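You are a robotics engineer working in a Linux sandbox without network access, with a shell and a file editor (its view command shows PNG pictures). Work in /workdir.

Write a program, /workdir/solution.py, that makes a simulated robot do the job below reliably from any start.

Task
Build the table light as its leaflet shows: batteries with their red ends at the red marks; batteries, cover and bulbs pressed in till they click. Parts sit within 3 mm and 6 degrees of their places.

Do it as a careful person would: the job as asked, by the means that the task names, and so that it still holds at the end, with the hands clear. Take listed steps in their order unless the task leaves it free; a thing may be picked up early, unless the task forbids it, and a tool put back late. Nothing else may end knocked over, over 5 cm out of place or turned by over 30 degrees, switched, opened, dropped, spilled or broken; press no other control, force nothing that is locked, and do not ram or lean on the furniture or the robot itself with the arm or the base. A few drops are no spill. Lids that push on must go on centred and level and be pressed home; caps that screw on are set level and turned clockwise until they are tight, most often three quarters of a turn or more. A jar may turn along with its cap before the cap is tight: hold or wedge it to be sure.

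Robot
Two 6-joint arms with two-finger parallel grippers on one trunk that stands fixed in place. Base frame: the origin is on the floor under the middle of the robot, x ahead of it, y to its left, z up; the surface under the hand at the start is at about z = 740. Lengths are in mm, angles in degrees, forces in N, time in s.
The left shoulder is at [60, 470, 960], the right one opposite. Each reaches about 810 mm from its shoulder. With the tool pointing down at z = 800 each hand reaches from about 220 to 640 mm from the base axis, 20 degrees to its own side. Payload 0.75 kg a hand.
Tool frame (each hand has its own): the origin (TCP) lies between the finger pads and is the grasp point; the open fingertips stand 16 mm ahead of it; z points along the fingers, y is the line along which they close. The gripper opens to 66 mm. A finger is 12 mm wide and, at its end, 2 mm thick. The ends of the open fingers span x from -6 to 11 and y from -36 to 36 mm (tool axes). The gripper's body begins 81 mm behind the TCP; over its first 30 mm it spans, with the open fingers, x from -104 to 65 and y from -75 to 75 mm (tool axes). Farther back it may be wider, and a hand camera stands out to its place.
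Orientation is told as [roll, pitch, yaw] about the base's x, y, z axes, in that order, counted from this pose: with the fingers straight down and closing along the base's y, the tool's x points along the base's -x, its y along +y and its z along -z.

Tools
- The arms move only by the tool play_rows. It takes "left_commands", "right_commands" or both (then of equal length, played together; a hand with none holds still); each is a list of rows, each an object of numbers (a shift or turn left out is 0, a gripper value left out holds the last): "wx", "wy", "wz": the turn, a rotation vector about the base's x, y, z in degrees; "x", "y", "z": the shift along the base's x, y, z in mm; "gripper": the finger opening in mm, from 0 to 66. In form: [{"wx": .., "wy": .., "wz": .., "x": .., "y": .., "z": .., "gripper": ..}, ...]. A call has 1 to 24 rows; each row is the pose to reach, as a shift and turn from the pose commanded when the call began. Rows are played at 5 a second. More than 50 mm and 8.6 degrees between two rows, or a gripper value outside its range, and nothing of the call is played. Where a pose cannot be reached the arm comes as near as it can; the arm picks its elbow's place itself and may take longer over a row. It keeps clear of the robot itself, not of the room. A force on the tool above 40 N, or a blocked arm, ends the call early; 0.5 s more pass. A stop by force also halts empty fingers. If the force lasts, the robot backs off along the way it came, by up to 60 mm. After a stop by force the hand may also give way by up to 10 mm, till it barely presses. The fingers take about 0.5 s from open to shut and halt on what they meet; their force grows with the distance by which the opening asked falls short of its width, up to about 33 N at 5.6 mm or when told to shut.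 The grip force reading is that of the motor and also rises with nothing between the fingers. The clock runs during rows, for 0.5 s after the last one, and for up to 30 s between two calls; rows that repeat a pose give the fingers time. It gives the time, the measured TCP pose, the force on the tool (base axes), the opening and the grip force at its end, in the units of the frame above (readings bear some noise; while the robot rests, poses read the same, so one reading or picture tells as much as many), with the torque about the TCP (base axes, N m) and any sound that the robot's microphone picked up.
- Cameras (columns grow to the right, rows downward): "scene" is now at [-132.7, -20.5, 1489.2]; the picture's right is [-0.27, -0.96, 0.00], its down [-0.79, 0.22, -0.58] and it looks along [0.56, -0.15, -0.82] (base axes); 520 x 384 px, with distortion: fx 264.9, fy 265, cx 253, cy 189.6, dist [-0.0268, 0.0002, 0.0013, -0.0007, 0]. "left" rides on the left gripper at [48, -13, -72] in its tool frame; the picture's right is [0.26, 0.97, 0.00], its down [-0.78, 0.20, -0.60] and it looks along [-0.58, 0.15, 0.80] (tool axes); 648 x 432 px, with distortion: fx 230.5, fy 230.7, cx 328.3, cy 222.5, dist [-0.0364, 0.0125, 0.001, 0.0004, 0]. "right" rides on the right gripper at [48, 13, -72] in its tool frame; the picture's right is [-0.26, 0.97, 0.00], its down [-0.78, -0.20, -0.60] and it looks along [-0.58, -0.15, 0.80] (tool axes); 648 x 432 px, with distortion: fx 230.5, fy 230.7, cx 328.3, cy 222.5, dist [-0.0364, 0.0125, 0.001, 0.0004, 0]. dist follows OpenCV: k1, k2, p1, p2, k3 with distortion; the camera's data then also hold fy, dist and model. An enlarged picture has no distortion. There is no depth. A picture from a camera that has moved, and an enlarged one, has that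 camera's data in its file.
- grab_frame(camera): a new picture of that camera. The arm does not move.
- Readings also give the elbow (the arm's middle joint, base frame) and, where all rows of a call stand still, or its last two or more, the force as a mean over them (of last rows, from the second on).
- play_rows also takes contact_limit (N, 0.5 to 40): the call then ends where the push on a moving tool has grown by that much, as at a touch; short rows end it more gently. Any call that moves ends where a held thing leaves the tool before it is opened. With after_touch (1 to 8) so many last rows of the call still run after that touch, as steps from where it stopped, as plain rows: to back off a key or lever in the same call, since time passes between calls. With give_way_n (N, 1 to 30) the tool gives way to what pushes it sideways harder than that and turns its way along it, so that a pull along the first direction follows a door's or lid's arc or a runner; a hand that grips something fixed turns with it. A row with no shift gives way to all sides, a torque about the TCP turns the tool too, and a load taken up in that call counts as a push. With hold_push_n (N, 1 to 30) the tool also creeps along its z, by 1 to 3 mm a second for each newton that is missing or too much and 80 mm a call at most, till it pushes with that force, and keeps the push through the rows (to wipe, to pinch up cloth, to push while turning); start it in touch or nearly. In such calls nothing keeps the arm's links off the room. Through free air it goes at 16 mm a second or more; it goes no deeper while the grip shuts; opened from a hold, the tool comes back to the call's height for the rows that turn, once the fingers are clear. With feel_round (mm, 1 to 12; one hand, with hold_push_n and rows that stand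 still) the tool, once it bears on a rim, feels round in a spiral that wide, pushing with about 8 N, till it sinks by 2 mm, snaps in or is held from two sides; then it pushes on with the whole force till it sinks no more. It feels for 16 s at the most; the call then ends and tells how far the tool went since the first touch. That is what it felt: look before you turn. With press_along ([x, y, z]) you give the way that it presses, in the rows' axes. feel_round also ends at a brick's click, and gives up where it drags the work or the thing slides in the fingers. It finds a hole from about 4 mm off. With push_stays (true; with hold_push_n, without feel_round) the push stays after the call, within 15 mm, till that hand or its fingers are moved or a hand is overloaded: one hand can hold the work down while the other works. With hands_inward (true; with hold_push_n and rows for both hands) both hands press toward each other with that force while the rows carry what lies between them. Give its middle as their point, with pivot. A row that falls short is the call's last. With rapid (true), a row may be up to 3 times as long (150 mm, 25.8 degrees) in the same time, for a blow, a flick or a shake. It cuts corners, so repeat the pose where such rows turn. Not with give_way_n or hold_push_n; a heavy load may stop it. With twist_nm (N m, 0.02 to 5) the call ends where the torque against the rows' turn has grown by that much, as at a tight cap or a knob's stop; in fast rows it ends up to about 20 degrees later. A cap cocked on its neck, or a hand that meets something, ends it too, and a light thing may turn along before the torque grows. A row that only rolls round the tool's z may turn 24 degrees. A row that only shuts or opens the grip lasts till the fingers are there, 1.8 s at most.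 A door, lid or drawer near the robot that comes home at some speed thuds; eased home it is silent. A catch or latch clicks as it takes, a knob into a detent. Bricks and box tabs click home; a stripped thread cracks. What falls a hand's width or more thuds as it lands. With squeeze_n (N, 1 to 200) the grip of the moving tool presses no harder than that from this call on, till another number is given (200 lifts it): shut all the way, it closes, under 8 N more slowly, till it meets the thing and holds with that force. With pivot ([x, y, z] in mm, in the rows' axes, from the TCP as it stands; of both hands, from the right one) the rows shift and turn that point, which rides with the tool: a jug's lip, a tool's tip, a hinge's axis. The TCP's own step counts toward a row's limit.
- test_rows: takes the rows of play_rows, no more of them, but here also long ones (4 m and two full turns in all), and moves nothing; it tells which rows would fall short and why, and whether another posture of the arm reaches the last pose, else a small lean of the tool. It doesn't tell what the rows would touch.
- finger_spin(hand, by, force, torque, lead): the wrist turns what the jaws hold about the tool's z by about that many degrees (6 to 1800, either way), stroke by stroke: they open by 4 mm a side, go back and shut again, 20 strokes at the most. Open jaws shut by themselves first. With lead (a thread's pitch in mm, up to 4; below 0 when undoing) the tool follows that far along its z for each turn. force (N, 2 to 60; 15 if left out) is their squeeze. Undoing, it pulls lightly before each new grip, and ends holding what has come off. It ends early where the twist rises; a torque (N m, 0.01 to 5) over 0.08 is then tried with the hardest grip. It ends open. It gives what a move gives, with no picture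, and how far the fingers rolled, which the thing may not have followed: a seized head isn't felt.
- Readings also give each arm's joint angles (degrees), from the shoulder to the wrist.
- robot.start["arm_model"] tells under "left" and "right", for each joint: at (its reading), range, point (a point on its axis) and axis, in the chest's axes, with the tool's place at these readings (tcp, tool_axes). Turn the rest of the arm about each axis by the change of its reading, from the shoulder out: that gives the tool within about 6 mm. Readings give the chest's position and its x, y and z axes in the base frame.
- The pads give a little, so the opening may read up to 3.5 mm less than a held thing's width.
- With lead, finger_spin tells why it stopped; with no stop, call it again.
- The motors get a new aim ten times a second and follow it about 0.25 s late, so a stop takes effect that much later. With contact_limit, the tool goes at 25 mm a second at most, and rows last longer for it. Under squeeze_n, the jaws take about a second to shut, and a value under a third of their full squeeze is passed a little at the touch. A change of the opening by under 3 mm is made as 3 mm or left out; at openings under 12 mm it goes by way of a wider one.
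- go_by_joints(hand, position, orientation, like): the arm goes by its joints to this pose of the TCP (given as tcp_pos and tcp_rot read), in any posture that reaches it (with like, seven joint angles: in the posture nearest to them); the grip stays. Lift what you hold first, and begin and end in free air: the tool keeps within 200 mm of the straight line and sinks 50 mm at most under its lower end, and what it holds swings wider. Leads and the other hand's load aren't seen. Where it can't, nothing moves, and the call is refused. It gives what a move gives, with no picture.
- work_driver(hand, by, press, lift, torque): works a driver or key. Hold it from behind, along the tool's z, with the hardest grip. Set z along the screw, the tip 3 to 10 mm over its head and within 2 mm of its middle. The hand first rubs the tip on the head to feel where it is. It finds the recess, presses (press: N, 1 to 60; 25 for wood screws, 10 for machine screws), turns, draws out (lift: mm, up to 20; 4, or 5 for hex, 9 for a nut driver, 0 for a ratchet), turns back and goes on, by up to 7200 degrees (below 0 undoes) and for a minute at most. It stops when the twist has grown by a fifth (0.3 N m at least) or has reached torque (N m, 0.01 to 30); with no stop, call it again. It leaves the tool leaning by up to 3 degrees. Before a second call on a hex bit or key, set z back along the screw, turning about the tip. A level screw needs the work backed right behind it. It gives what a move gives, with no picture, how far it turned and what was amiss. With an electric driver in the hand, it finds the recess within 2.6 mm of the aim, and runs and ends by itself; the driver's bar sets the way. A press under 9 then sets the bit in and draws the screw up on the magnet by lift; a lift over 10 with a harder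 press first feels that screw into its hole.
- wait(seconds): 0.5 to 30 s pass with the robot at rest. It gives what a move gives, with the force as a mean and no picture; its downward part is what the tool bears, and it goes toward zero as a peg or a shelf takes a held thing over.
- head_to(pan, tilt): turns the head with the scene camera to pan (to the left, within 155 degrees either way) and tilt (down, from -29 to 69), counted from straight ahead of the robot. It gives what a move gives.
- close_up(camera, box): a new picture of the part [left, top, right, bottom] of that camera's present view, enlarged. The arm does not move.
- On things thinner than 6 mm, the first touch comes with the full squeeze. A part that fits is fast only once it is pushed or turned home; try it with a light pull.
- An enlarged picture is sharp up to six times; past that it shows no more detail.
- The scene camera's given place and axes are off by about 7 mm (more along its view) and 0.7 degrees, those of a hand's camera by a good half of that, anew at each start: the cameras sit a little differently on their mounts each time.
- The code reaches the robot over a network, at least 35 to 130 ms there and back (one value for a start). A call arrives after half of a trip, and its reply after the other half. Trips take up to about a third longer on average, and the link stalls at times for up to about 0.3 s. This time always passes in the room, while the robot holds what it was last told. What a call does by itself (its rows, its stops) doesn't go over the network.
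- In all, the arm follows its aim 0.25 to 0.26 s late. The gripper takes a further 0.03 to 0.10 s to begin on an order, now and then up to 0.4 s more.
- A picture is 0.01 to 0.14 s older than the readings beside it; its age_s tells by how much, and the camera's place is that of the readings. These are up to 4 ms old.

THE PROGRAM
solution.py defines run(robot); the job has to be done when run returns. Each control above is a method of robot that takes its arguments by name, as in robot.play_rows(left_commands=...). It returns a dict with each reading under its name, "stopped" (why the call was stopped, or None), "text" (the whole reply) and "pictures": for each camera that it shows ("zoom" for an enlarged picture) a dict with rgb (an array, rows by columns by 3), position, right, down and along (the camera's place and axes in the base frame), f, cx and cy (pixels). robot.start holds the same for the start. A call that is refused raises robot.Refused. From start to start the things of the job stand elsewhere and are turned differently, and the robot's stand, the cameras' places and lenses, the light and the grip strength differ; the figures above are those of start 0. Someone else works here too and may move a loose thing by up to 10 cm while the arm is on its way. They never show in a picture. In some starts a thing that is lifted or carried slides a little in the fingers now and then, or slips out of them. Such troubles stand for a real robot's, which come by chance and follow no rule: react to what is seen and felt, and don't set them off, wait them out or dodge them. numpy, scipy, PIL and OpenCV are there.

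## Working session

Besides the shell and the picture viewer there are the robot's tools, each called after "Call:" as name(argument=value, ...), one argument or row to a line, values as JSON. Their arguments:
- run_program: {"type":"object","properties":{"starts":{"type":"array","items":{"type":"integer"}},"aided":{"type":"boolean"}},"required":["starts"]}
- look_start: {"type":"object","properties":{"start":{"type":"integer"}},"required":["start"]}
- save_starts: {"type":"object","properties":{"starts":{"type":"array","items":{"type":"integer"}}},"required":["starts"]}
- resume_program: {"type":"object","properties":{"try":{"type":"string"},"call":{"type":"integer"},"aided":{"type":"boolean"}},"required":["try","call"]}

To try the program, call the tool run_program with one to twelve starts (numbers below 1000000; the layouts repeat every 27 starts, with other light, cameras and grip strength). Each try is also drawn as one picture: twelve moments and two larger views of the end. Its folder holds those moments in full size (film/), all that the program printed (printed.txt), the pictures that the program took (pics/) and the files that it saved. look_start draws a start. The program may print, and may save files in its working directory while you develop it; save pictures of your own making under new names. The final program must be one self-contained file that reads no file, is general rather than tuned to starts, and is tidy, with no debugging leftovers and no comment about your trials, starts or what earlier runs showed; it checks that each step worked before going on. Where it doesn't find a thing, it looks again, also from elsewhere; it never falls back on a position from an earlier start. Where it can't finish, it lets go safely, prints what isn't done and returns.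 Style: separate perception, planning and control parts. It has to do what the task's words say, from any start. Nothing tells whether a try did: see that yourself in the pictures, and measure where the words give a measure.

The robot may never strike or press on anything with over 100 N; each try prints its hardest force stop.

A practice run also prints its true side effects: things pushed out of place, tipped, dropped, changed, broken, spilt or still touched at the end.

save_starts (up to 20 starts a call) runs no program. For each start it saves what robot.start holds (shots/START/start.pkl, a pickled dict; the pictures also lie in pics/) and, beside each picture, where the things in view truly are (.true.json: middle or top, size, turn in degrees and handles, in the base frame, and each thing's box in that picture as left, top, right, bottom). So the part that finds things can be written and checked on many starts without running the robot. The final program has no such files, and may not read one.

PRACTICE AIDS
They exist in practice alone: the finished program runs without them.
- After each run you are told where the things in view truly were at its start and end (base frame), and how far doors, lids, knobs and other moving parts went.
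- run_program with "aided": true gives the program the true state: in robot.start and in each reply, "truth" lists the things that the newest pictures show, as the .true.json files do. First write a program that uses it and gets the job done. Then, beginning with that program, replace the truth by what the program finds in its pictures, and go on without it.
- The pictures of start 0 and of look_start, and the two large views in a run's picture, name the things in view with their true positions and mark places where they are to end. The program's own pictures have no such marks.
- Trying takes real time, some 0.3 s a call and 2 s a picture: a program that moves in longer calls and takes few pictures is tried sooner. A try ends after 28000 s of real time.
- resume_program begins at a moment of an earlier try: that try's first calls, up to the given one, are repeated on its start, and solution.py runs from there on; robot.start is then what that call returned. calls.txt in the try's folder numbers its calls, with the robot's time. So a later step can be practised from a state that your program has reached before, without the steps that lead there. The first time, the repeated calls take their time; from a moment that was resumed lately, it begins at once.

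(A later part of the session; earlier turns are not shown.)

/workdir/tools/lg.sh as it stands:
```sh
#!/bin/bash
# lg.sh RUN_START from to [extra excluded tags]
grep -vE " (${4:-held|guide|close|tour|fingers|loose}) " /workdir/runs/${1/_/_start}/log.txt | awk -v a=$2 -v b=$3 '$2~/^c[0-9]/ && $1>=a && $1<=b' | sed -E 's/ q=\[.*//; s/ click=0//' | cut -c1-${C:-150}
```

```bash
cd /workdir; grep -nE "MOVE|TROUBLE|search|check|stayed| mat " runs/032_start42/log.txt | cut -d: -f2- | cut -c1-170 | head -60 | tail -32; N=$(grep -E "askew" runs/032_start42/log.txt | head -1 | cut -d' ' -f1); C=190 tools/lg.sh 032_42 $((N-16)) $((N+8)) 'tour|fingers'
```

```text
824 c697 917s stayed off=[-4.8 -2.4 -2.8 2.4 -0.1 -0.0]
825 c697 917s TROUBLE why=purple shade: it sits askew
827 c708 920s check name=stem share=0.58 n=146
828 c708 920s check name=stem share=0.38 n=117
832 c710 928s search missing={'stem': 1, 'purple shade': 1}
845 c720 940s search missing={'stem': 1, 'purple shade': 1}
847 c731 944s check name=stem share=0.59 n=146
872 c748 972s search missing={'yellow shade': 1, 'purple shade': 1} doubtful=stem[ 302. -146.]0.30
882 c754 983s search missing={'stem': 1, 'purple shade': 1}
895 c764 1004s search missing={'stem': 1, 'purple shade': 1}
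908 c774 1020s search missing={'stem': 1, 'purple shade': 1}
910 c785 1030s check name=stem share=0.59 n=146
935 c802 1057s search missing={'stem': 1, 'purple shade': 1}
948 c812 1074s search missing={'stem': 1, 'purple shade': 1}
961 c822 1090s search missing={'stem': 1, 'purple shade': 1}
974 c832 1106s search missing={'stem': 1, 'purple shade': 1}
976 c843 1114s check name=stem share=0.59 n=146
1001 c860 1142s search missing={'yellow shade': 1, 'purple shade': 1} doubtful=stem[ 302. -147.]0.30
1013 c866 1154s search missing={'stem': 1, 'purple shade': 1}
1026 c876 1174s search missing={'stem': 1, 'purple shade': 1}
1039 c886 1191s search missing={'stem': 1, 'purple shade': 1}
1040 c886 1191s TROUBLE why=UPSET no way is found to bring a stem to its place
1042 c897 1199s check name=stem share=0.58 n=146
1067 c914 1227s search missing={'stem': 1, 'purple shade': 1}
1080 c924 1245s search missing={'stem': 1, 'purple shade': 1}
1093 c934 1260s search missing={'stem': 1, 'purple shade': 1}
1106 c944 1276s search missing={'stem': 1, 'purple shade': 1}
1108 c955 1284s check name=stem share=0.58 n=146
1109 c955 1284s checkfree name=stem share=0.40 n=117
1134 c972 1311s search missing={'stem': 1, 'purple shade': 1}
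1147 c982 1328s search missing={'stem': 1, 'purple shade': 1}
1160 c992 1343s search missing={'stem': 1, 'purple shade': 1}
811 c688 906s close k=6 off=[-1.5 0.2 0.5]
812 c688 906s lined miss=[-1.5 0.2 8.5 -0.4 0.7 0.0] f=[-3.5 -4.1 0.7]
814 c690 908s enter N=3.00 miss=[-0.6 0.4 1.3 -0.4 1.1 0.4] f=[-2.8 -1.8 2.7]
815 c691 909s press N=3.00 miss=[1.0 1.2 1.4 -0.2 0.9 0.4] f=[-2.5 -1.8 6.2] w=37.20
816 c692 911s press N=8.00 miss=[3.1 1.4 0.5 -0.0 0.5 0.5] f=[0.3 0.6 10.7] w=37.20
818 c694 912s held share=0.94 n=118 d=[-0.3 -0.0 -1.0 0.4 2.4 -0.1] w=37.20
819 c694 912s guide share=0.88 n=56 d=[3.2 2.7 3.5 -2.2 0.3 -0.0]
820 c694 912s seated off=[-2.1 -0.0 -2.5 1.2 2.4 -0.1] home=True f=[0.6 0.3 0.3] slid=0.00 lowest=0.47
822 c697 917s guide share=0.68 n=53 d=[-2.6 -1.6 1.0 0.3 -0.0 -0.0]
823 c697 917s loose share=0.96 n=134 like=0.76
824 c697 917s stayed off=[-4.8 -2.4 -2.8 2.4 -0.1 -0.0]
825 c697 917s TROUBLE why=purple shade: it sits askew
826 c708 920s base share=0.65 place=[427 -29.7 -174.5]
827 c708 920s check name=stem share=0.58 n=146
828 c708 920s check name=stem share=0.38 n=117
832 c710 928s search missing={'stem': 1, 'purple shade': 1}
```

```bash
cd /workdir; C=190 tools/lg.sh 032_42 795 812 'tour|fingers'; ls runs/032_start42/dbg | grep -E "^08(0|1|2)"; W=490 python3 tools/show.py 032_42 819 822 823 826
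```

```text
795 c675 888s grip miss=[-2.9 -0.2 -2.6 0.4 -0.4 0.5] width=37.20 f=[1.2 0.5 3.3] ff=9.70
797 c677 890s held share=1.00 n=119 d=[-0.6 0.0 -0.6 0.0 -0.4 0.0] w=37.20
800 c680 898s held share=0.91 n=119 d=[-0.0 0.0 0.3 -0.3 0.1 0.1] w=37.20
801 c680 898s guide share=0.83 n=108 d=[-0.1 0.6 -1.0 -0.4 0.0 -0.0]
803 c682 899s held share=0.91 n=119 d=[0.0 0.0 -0.1 -0.1 -0.0 0.0] w=37.20
804 c682 899s guide share=0.80 n=107 d=[-0.0 0.3 -1.0 -0.4 -0.3 0.0]
811 c688 906s close k=6 off=[-1.5 0.2 0.5]
812 c688 906s lined miss=[-1.5 0.2 8.5 -0.4 0.7 0.0] f=[-3.5 -4.1 0.7]
0800_held.pkl
0801_guide.pkl
0803_held.pkl
0804_guide.pkl
0818_held.pkl
0819_guide.pkl
0822_guide.pkl
0823_loose.pkl
0826_base.pkl
```

View /workdir/v/a.png

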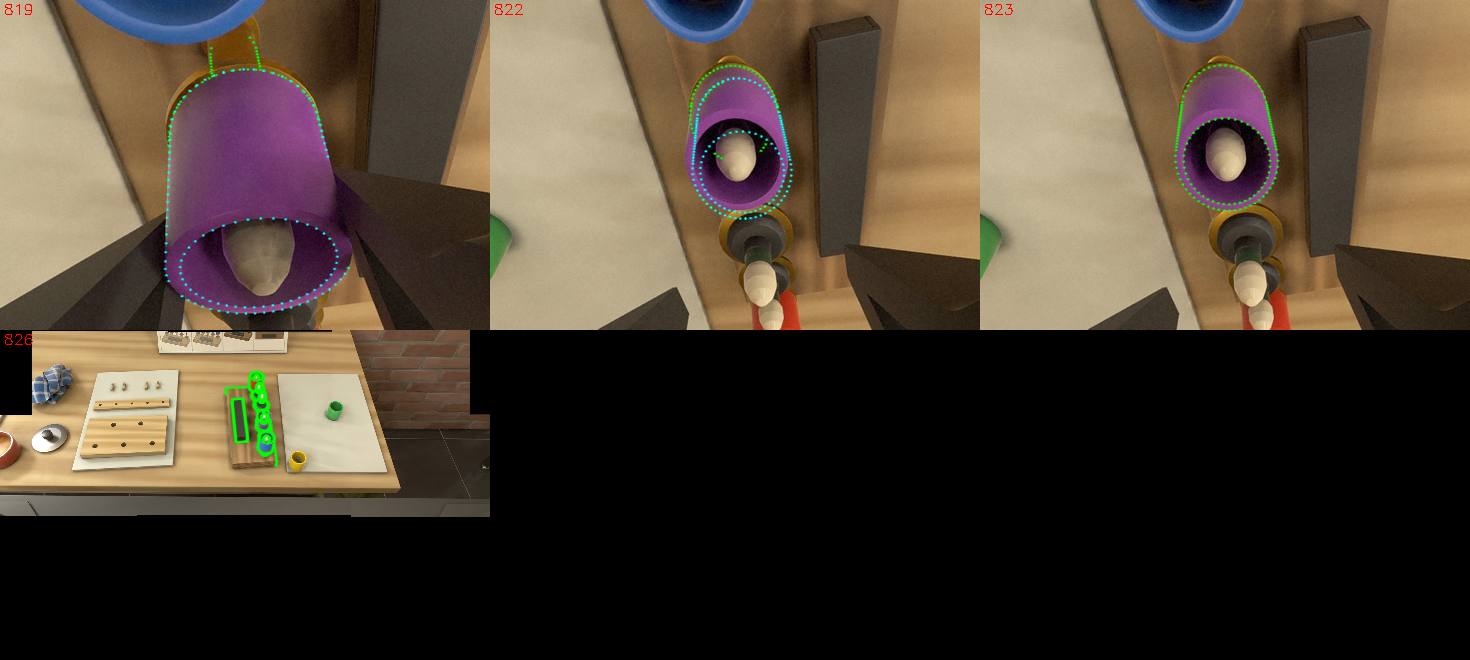

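```bash
cd /workdir; for s in 34 35 67 58; do echo "== $s"; for N in $(grep -E "TROUBLE why=stem: not found" runs/032_start$s/log.txt | cut -d' ' -f1 | head -3); do C=150 tools/lg.sh 032_$s $((N-5)) $((N)) 'tour|fingers|close'; echo; done; done
```

```text
== 34
346 c303 410s loose share=0.36 n=199 like=0.49
349 c305 411s loose share=0.33 n=208 like=0.73
350 c305 411s TROUBLE why=stem: not found where it was

560 c499 659s TROUBLE why=bulb: no click here, so it is tried elsewhere
563 c501 662s held share=0.92 n=75 d=[-0.4 0.1 0.8 -0.1 -0.8 0.0] w=13.70
564 c501 662s guide share=0.48 n=52 d=[0.4 -0.5 -1.4 -0.1 -0.2 -0.0]
565 c501 662s TROUBLE why=stem: not found where it was

566 c512 668s base share=0.82 place=[393.4 -16.4 54.2]
569 c514 675s held share=0.90 n=71 d=[-0.5 0.0 0.7 -0.3 -1.5 0.4] w=13.70
570 c514 675s guide share=0.46 n=56 d=[-2.4 0.6 -0.9 -0.3 -0.2 0.0]
571 c514 675s TROUBLE why=stem: not found where it was

== 35
650 c560 789s held share=0.64 n=47 d=[0.3 -0.3 -1.2 2.4 6.6 -0.2] w=13.60
651 c560 789s guide share=0.80 n=142 d=[0.2 -0.4 -1.1 -0.3 -0.5 -0.0]
653 c562 792s held share=0.65 n=23 d=[-1.3 -0.1 -0.6 0.6 -7.2 -0.0] w=12.20
654 c562 792s guide share=0.40 n=77 d=[2.0 -5.0 1.0 0.3 0.2 0.0]
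655 c562 792s TROUBLE why=stem: not found where it was

657 c573 797s check name=stem share=0.22 n=136
660 c575 805s held share=0.70 n=61 d=[5.6 -0.1 0.6 -1.2 8.8 0.3] w=12.20
661 c575 805s guide share=0.35 n=100 d=[2.9 3.8 1.6 -0.2 0.1 0.0]
662 c575 805s TROUBLE why=stem: not found where it was

663 c586 810s base share=0.70 place=[356.9 19.0 -162.1]
666 c588 818s held share=0.75 n=61 d=[0.1 -0.1 -1.2 -1.7 1.2 0.2] w=12.20
667 c588 818s guide share=0.29 n=134 d=[-2.5 3.9 -0.5 -0.1 -0.3 0.0]
668 c588 818s TROUBLE why=stem: not found where it was

== 67
240 c241 336s loose share=0.27 n=179 like=0.17
243 c243 338s loose share=0.12 n=179 like=0.08
244 c243 338s TROUBLE why=stem: not found where it was

328 c311 431s loose share=0.26 n=157 like=0.23
331 c313 433s loose share=0.27 n=169 like=0.19
332 c313 433s TROUBLE why=stem: not found where it was

== 58
550 c509 647s guide share=0.53 n=132 d=[-1.8 5.2 -5.3 -0.7 -0.5 -0.0]
551 c509 647s seated off=[1.8 -1.4 5.1 3.4 4.5 -0.0] home=False f=[2.0 0.1 0.8] slid=2.50 lowest=-2.90
553 c511 649s held share=0.64 n=47 d=[0.7 -0.0 -1.0 0.4 4.1 -0.2] w=13.80
554 c511 649s guide share=0.34 n=140 d=[-2.6 -0.5 -0.7 0.3 -0.6 0.0]
555 c511 649s TROUBLE why=stem: not found where it was

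623 c582 732s travel goal=[59 27 80 3.0 66 -16.0] room=2.87 n=1
626 c584 736s held share=0.85 n=74 d=[0.8 0.1 -1.4 1.8 8.9 -0.3] w=13.80
627 c584 736s guide share=0.42 n=144 d=[-0.1 -0.4 -0.3 0.8 1.2 -0.0]
628 c584 736s TROUBLE why=stem: not found where it was

906 c836 1076s held share=0.94 n=67 d=[-0.2 0.1 0.2 -0.1 0.7 -0.0] w=13.80
909 c838 1079s held share=0.78 n=74 d=[0.8 0.2 -1.9 -0.7 8.1 -0.0] w=13.80
910 c838 1079s guide share=0.38 n=151 d=[-0.1 0.8 0.7 -0.4 0.1 0.0]
911 c838 1079s TROUBLE why=stem: not found where it was
```

```bash
cd /workdir; W=375 python3 tools/show.py 032_34 346 349 564 570 032_35 651 654 032_67 240 328 032_58 550 554 627 910
```

```text
(no output)
```

View /workdir/v/a.png

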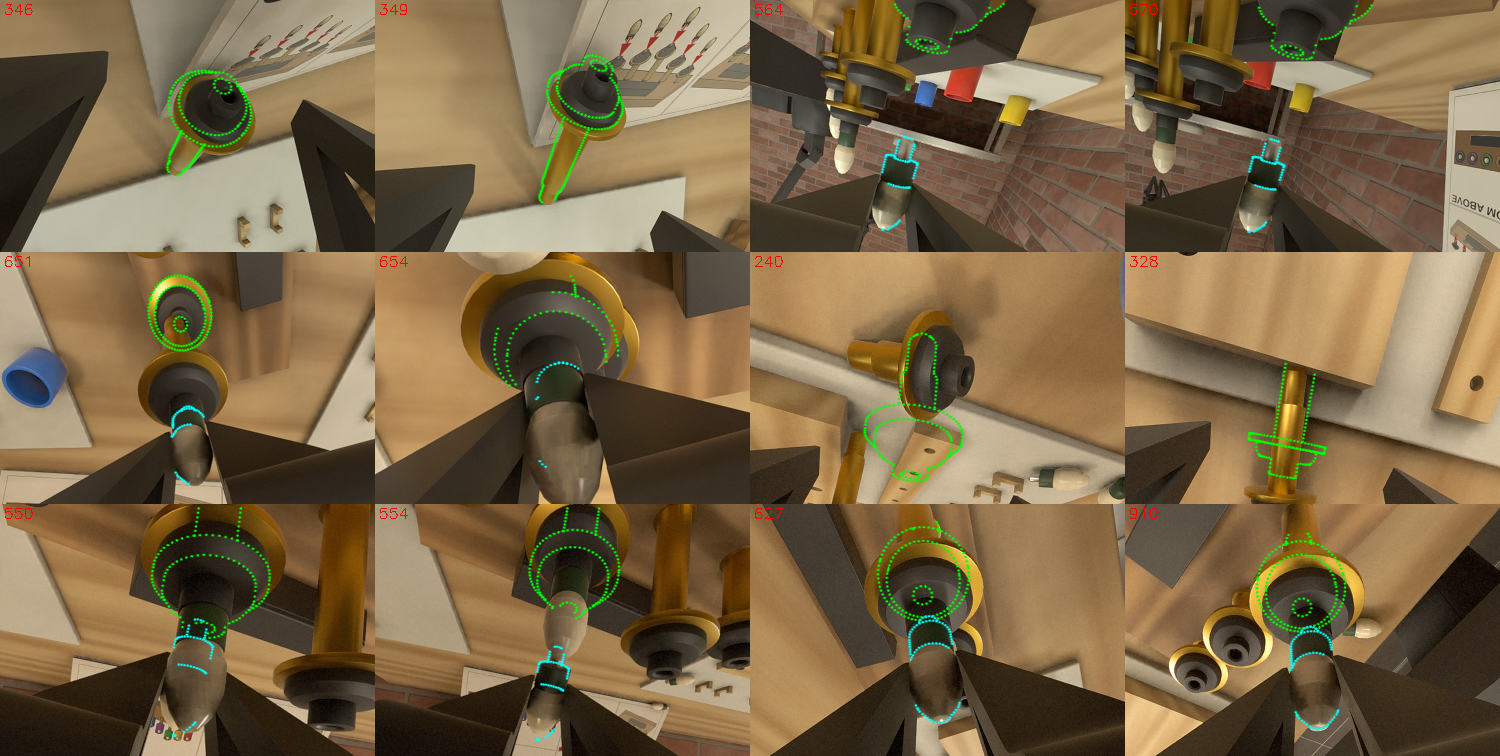

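```bash
cd /workdir; cat > /tmp/st.py <<'E'
import glob,re,numpy as np
rows={}
for f in glob.glob('/workdir/runs/03[02]*/log.txt'):
    part=None; g=None
    for l in open(f):
        m=re.search(r'MOVE part=(.*?) at=',l)
        if m: part=m.group(1).split()[-1]
        m=re.search(r' guide share=(\S+) n=(\d+) d=\[(.*?)\]',l)
        if m: g=(float(m.group(1)),int(m.group(2)))
        m=re.search(r' stayed off=\[(.*?)\]',l)
        if m: rows.setdefault(part,[]).append([*map(float,m.group(1).split()),*g])
for k,v in rows.items():
    v=np.array(v); lat=np.hypot(v[:,0],v[:,1]); tilt=np.linalg.norm(v[:,3:6],axis=1)
    P=lambda a:np.percentile(a,[0,5,50,95,100]).round(1)
    print(k,len(v),'lat',P(lat),'z',P(v[:,2]),'tilt',P(tilt),'share',P(v[:,6]),'n',P(v[:,7]))
E
python3 /tmp/st.py; for s in 28 36 50 71 30; do echo "== $s"; grep -E "MOVE|TROUBLE|grip miss|inspect" runs/032_start$s/log.txt | grep -B3 -E "fingers met|grip missed" | cut -c1-165 | head -24; done
```

```text
stem 116 lat [0.2 0.4 1.  2.1 2.8] z [-2.2 -1.7 -1.2 -0.2  0.1] tilt [0.  0.1 0.5 1.2 2.4] share [0.7 0.7 0.9 1.  1. ] n [ 27.   35.2 126.  252.8 270. ]
shade 78 lat [0.2 0.6 1.3 2.8 5.4] z [-2.8 -1.2  0.8  2.   2.5] tilt [0.1 0.2 0.7 2.  2.4] share [0.6 0.7 0.9 1.  1. ] n [10.  27.8 40.  59.4 70. ]
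bulb 3 lat [0.5 0.6 0.7 0.8 0.8] z [0.9 0.9 1.1 1.3 1.3] tilt [0.3 0.3 0.3 0.9 1. ] share [0.9 0.9 0.9 1.  1. ] n [57.  57.3 60.  86.1 89. ]
== 28
775 c680 909s inspect d=[-7.2 6.7 -2.9 -5.3 -5.0 -0.2] over=0.00 grip=[0.0 -10.0 0.0] w=15.00 open=27.00 cost=1.84
779 c682 914s inspect d=[-5.9 8.5 1.7 4.0 -1.8 0.5] over=0.00 grip=[0.0 -10.0 0.0] w=15.00 open=27.00 cost=1.23
787 c690 925s grip miss=[-1.0 -0.1 -3.1 -0.2 0.2 -0.2] width=0.00 f=[2.9 3.7 0.0] ff=25.20
788 c692 928s TROUBLE why=the grip missed
--
1051 c946 1244s MOVE part=bulb at=[358 90 756] arm=right cost=5.94 to=[279 -361 754] seat=False
1055 c948 1250s inspect d=[1.1 1.7 -0.5 0.3 2.4 0.7] over=0.32 grip=[69.3 -69.3 -69.3] w=39.10 open=42.10 cost=7.06
1060 c952 1255s grip miss=[-0.6 6.0 16.6 0.5 0.1 0.1] width=41.80 f=[-6.4 -10.1 9.8] ff=0.70
1061 c954 1258s TROUBLE why=the fingers met something on the way down
1064 c965 1263s MOVE part=bulb at=[363 96 755] arm=left cost=7.51 to=[416 425 746] seat=False
1068 c967 1272s inspect d=[-1.7 -0.4 -0.1 0.0 0.4 0.4] over=0.63 grip=[69.3 -69.3 -69.3] w=39.10 open=51.10 cost=6.15
1073 c971 1277s grip miss=[-0.5 1.7 17.0 0.1 -0.5 -0.4] width=51.50 f=[-5.7 6.3 23.9] ff=1.10
1074 c973 1280s TROUBLE why=the fingers met something on the way down
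1076 c984 1284s MOVE part=bulb at=[362 96 755] arm=right cost=6.58 to=[282 -361 754] seat=False
1080 c986 1293s inspect d=[1.8 0.0 0.1 -0.0 -0.4 -0.2] over=0.34 grip=[69.3 -69.3 -69.3] w=39.10 open=45.10 cost=6.98
1085 c990 1298s grip miss=[1.3 5.2 16.5 0.2 0.4 0.1] width=44.90 f=[-5.4 -8.7 9.1] ff=0.80
1086 c992 1301s TROUBLE why=the fingers met something on the way down
1090 c1003 1305s MOVE part=bulb at=[366 101 755] arm=left cost=7.51 to=[342 209 773] seat=False
1094 c1005 1314s inspect d=[-1.4 -0.4 -0.1 0.0 0.3 0.0] over=0.63 grip=[69.3 -69.3 -69.3] w=39.10 open=51.10 cost=7.16
1099 c1009 1319s grip miss=[-1.0 2.8 17.1 -0.2 -0.6 0.3] width=51.30 f=[-5.0 4.9 18.5] ff=1.70
1100 c1011 1322s TROUBLE why=the fingers met something on the way down
1103 c1022 1326s MOVE part=bulb at=[365 101 755] arm=right cost=7.43 to=[284 -361 754] seat=False
1107 c1024 1334s inspect d=[1.3 0.2 0.1 -0.0 -0.4 -0.3] over=0.21 grip=[69.3 -69.3 -69.3] w=39.10 open=45.10 cost=7.82
1112 c1028 1340s grip miss=[0.5 2.1 15.8 1.2 -0.1 0.0] width=44.70 f=[-2.6 -6.4 12.1] ff=0.50
== 36
737 c617 830s MOVE part=bulb at=[341 144 755] arm=left cost=5.89 to=[292 351 773] seat=False
741 c619 838s inspect d=[-1.8 -0.3 0.0 0.1 0.1 0.2] over=0.31 grip=[69.3 -69.3 -69.3] w=39.10 open=45.10 cost=5.89
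747 c624 845s grip miss=[1.1 -0.3 11.1 0.7 -0.3 -0.2] width=45.20 f=[-3.4 5.8 14.9] ff=2.10
748 c626 848s TROUBLE why=the fingers met something on the way down
750 c637 852s MOVE part=bulb at=[338 144 755] arm=left cost=5.85 to=[307 287 773] seat=False
754 c639 861s inspect d=[0.8 -0.5 0.0 0.2 0.2 1.1] over=0.22 grip=[-69.3 -69.3 69.3] w=39.10 open=51.10 cost=5.64
760 c644 868s grip miss=[1.0 -1.9 10.4 0.2 0.3 0.1] width=51.20 f=[-3.6 5.1 9.3] ff=1.20
761 c646 870s TROUBLE why=the fingers met something on the way down
763 c657 874s MOVE part=bulb at=[339 143 755] arm=right cost=5.75 to=[291 -378 754] seat=False
767 c659 885s inspect d=[1.1 -1.1 -0.0 -0.2 -0.6 -0.5] over=-0.00 grip=[-69.3 -69.3 69.3] w=39.10 open=45.10 cost=6.30
774 c665 893s grip miss=[2.5 1.4 9.9 2.4 -1.1 -0.8] width=45.60 f=[0.5 0.8 7.2] ff=0.20
775 c667 896s TROUBLE why=the fingers met something on the way down
== 50
621 c559 745s MOVE part=bulb at=[428 72 748] arm=left cost=2.43 to=[407 8.0 824] seat=True
625 c561 753s inspect d=[-0.5 0.7 -0.3 -1.5 -2.1 -0.5] over=0.55 grip=[0.0 70 0.0] w=15.00 open=27.00 cost=3.11
634 c569 763s grip miss=[0.0 0.3 6.2 0.0 -0.5 0.2] width=26.70 f=[-2.9 1.7 10.6] ff=0.40
635 c571 766s TROUBLE why=the fingers met something on the way down
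638 c582 770s MOVE part=bulb at=[427 73 747] arm=left cost=3.74 to=[407 8.0 824] seat=True
642 c584 781s inspect d=[0.6 -0.8 1.0 0.2 0.3 -0.2] over=0.08 grip=[0.0 -62 0.0] w=15.00 open=27.00 cost=2.45
649 c590 789s grip miss=[0.4 -1.2 6.2 -0.2 -0.3 0.6] width=26.70 f=[-2.7 4.2 10.2] ff=0.30
650 c592 792s TROUBLE why=the fingers met something on the way down
652 c603 798s MOVE part=bulb at=[428 72 748] arm=left cost=3.12 to=[407 8.0 824] seat=True
656 c605 808s inspect d=[-1.5 1.4 2.0 -0.3 -0.4 0.2] over=-0.90 grip=[0.0 60 0.0] w=15.00 open=27.00 cost=3.02
663 c611 816s grip miss=[2.7 -2.5 5.1 -0.1 -0.5 0.0] width=26.80 f=[-0.7 1.0 11.3] ff=0.20
664 c613 819s TROUBLE why=the fingers met something on the way down
667 c624 823s MOVE part=bulb at=[427 74 750] arm=left cost=7.00 to=[442 242 773] seat=False
671 c626 832s inspect d=[2.5 -1.4 0.1 -0.2 -0.4 1.7] over=-0.91 grip=[69.3 -69.3 -69.3] w=39.10 open=51.10 cost=6.70
683 c638 849s grip miss=[-2.9 -1.7 3.6 0.5 0.3 0.4] width=0.00 f=[-5.2 3.9 5.5] ff=0.80
684 c640 852s TROUBLE why=the grip missed
== 71
667 c589 792s MOVE part=bulb at=[580 78 747] arm=left cost=5.47 to=[311 177 773] seat=False
671 c591 797s inspect d=[-0.5 1.0 0.1 1.5 -1.6 -0.2] over=0.29 grip=[-69.3 -69.3 69.3] w=39.10 open=51.10 cost=5.59
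675 c594 801s grip miss=[1.0 -1.4 29.3 -0.9 -1.8 -0.2] width=50.60 f=[1.3 -0.9 2.9] ff=0.00
676 c596 804s TROUBLE why=the fingers met something on the way down
== 30
585 c525 715s MOVE part=bulb at=[506 224 755] arm=left cost=3.95 to=[405 -22 804] seat=True
589 c528 727s inspect d=[-0.1 -0.9 -0.0 -0.1 0.0 -0.3] over=0.85 grip=[0.0 -70 0.0] w=15.00 open=21.00 cost=3.03
598 c537 738s grip miss=[3.4 -2.4 3.4 -1.0 -1.1 0.8] width=20.40 f=[10.4 -6.3 4.2] ff=0.00
599 c539 741s TROUBLE why=the fingers met something on the way down
```

```bash
cd /workdir; ls runs/032_start28/dbg | grep -E "^(077|105|106)"; ls runs/032_start36/dbg | grep -E "^07[345]"; ls runs/032_start50/dbg | grep -E "^06[2-7]";ls runs/032_start71/dbg | grep -E "^06[67]"; ls runs/032_start30/dbg | grep -E "^058"; W=375 python3 tools/show.py 032_28 778 1054 1067 1079 032_36 740 753 032_50 624 641 655 670 032_71 670 032_30 588
```

```text
0774_loose.pkl
0778_loose.pkl
1054_loose.pkl
1062_base.pkl
1067_loose.pkl
0730_held.pkl
0731_guide.pkl
0734_guide.pkl
0735_loose.pkl
0740_loose.pkl
0749_base.pkl
0753_loose.pkl
0624_loose.pkl
0636_base.pkl
0641_loose.pkl
0651_base.pkl
0655_loose.pkl
0665_base.pkl
0670_loose.pkl
0670_loose.pkl
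0677_base.pkl
0583_tour.pkl
0588_loose.pkl
```

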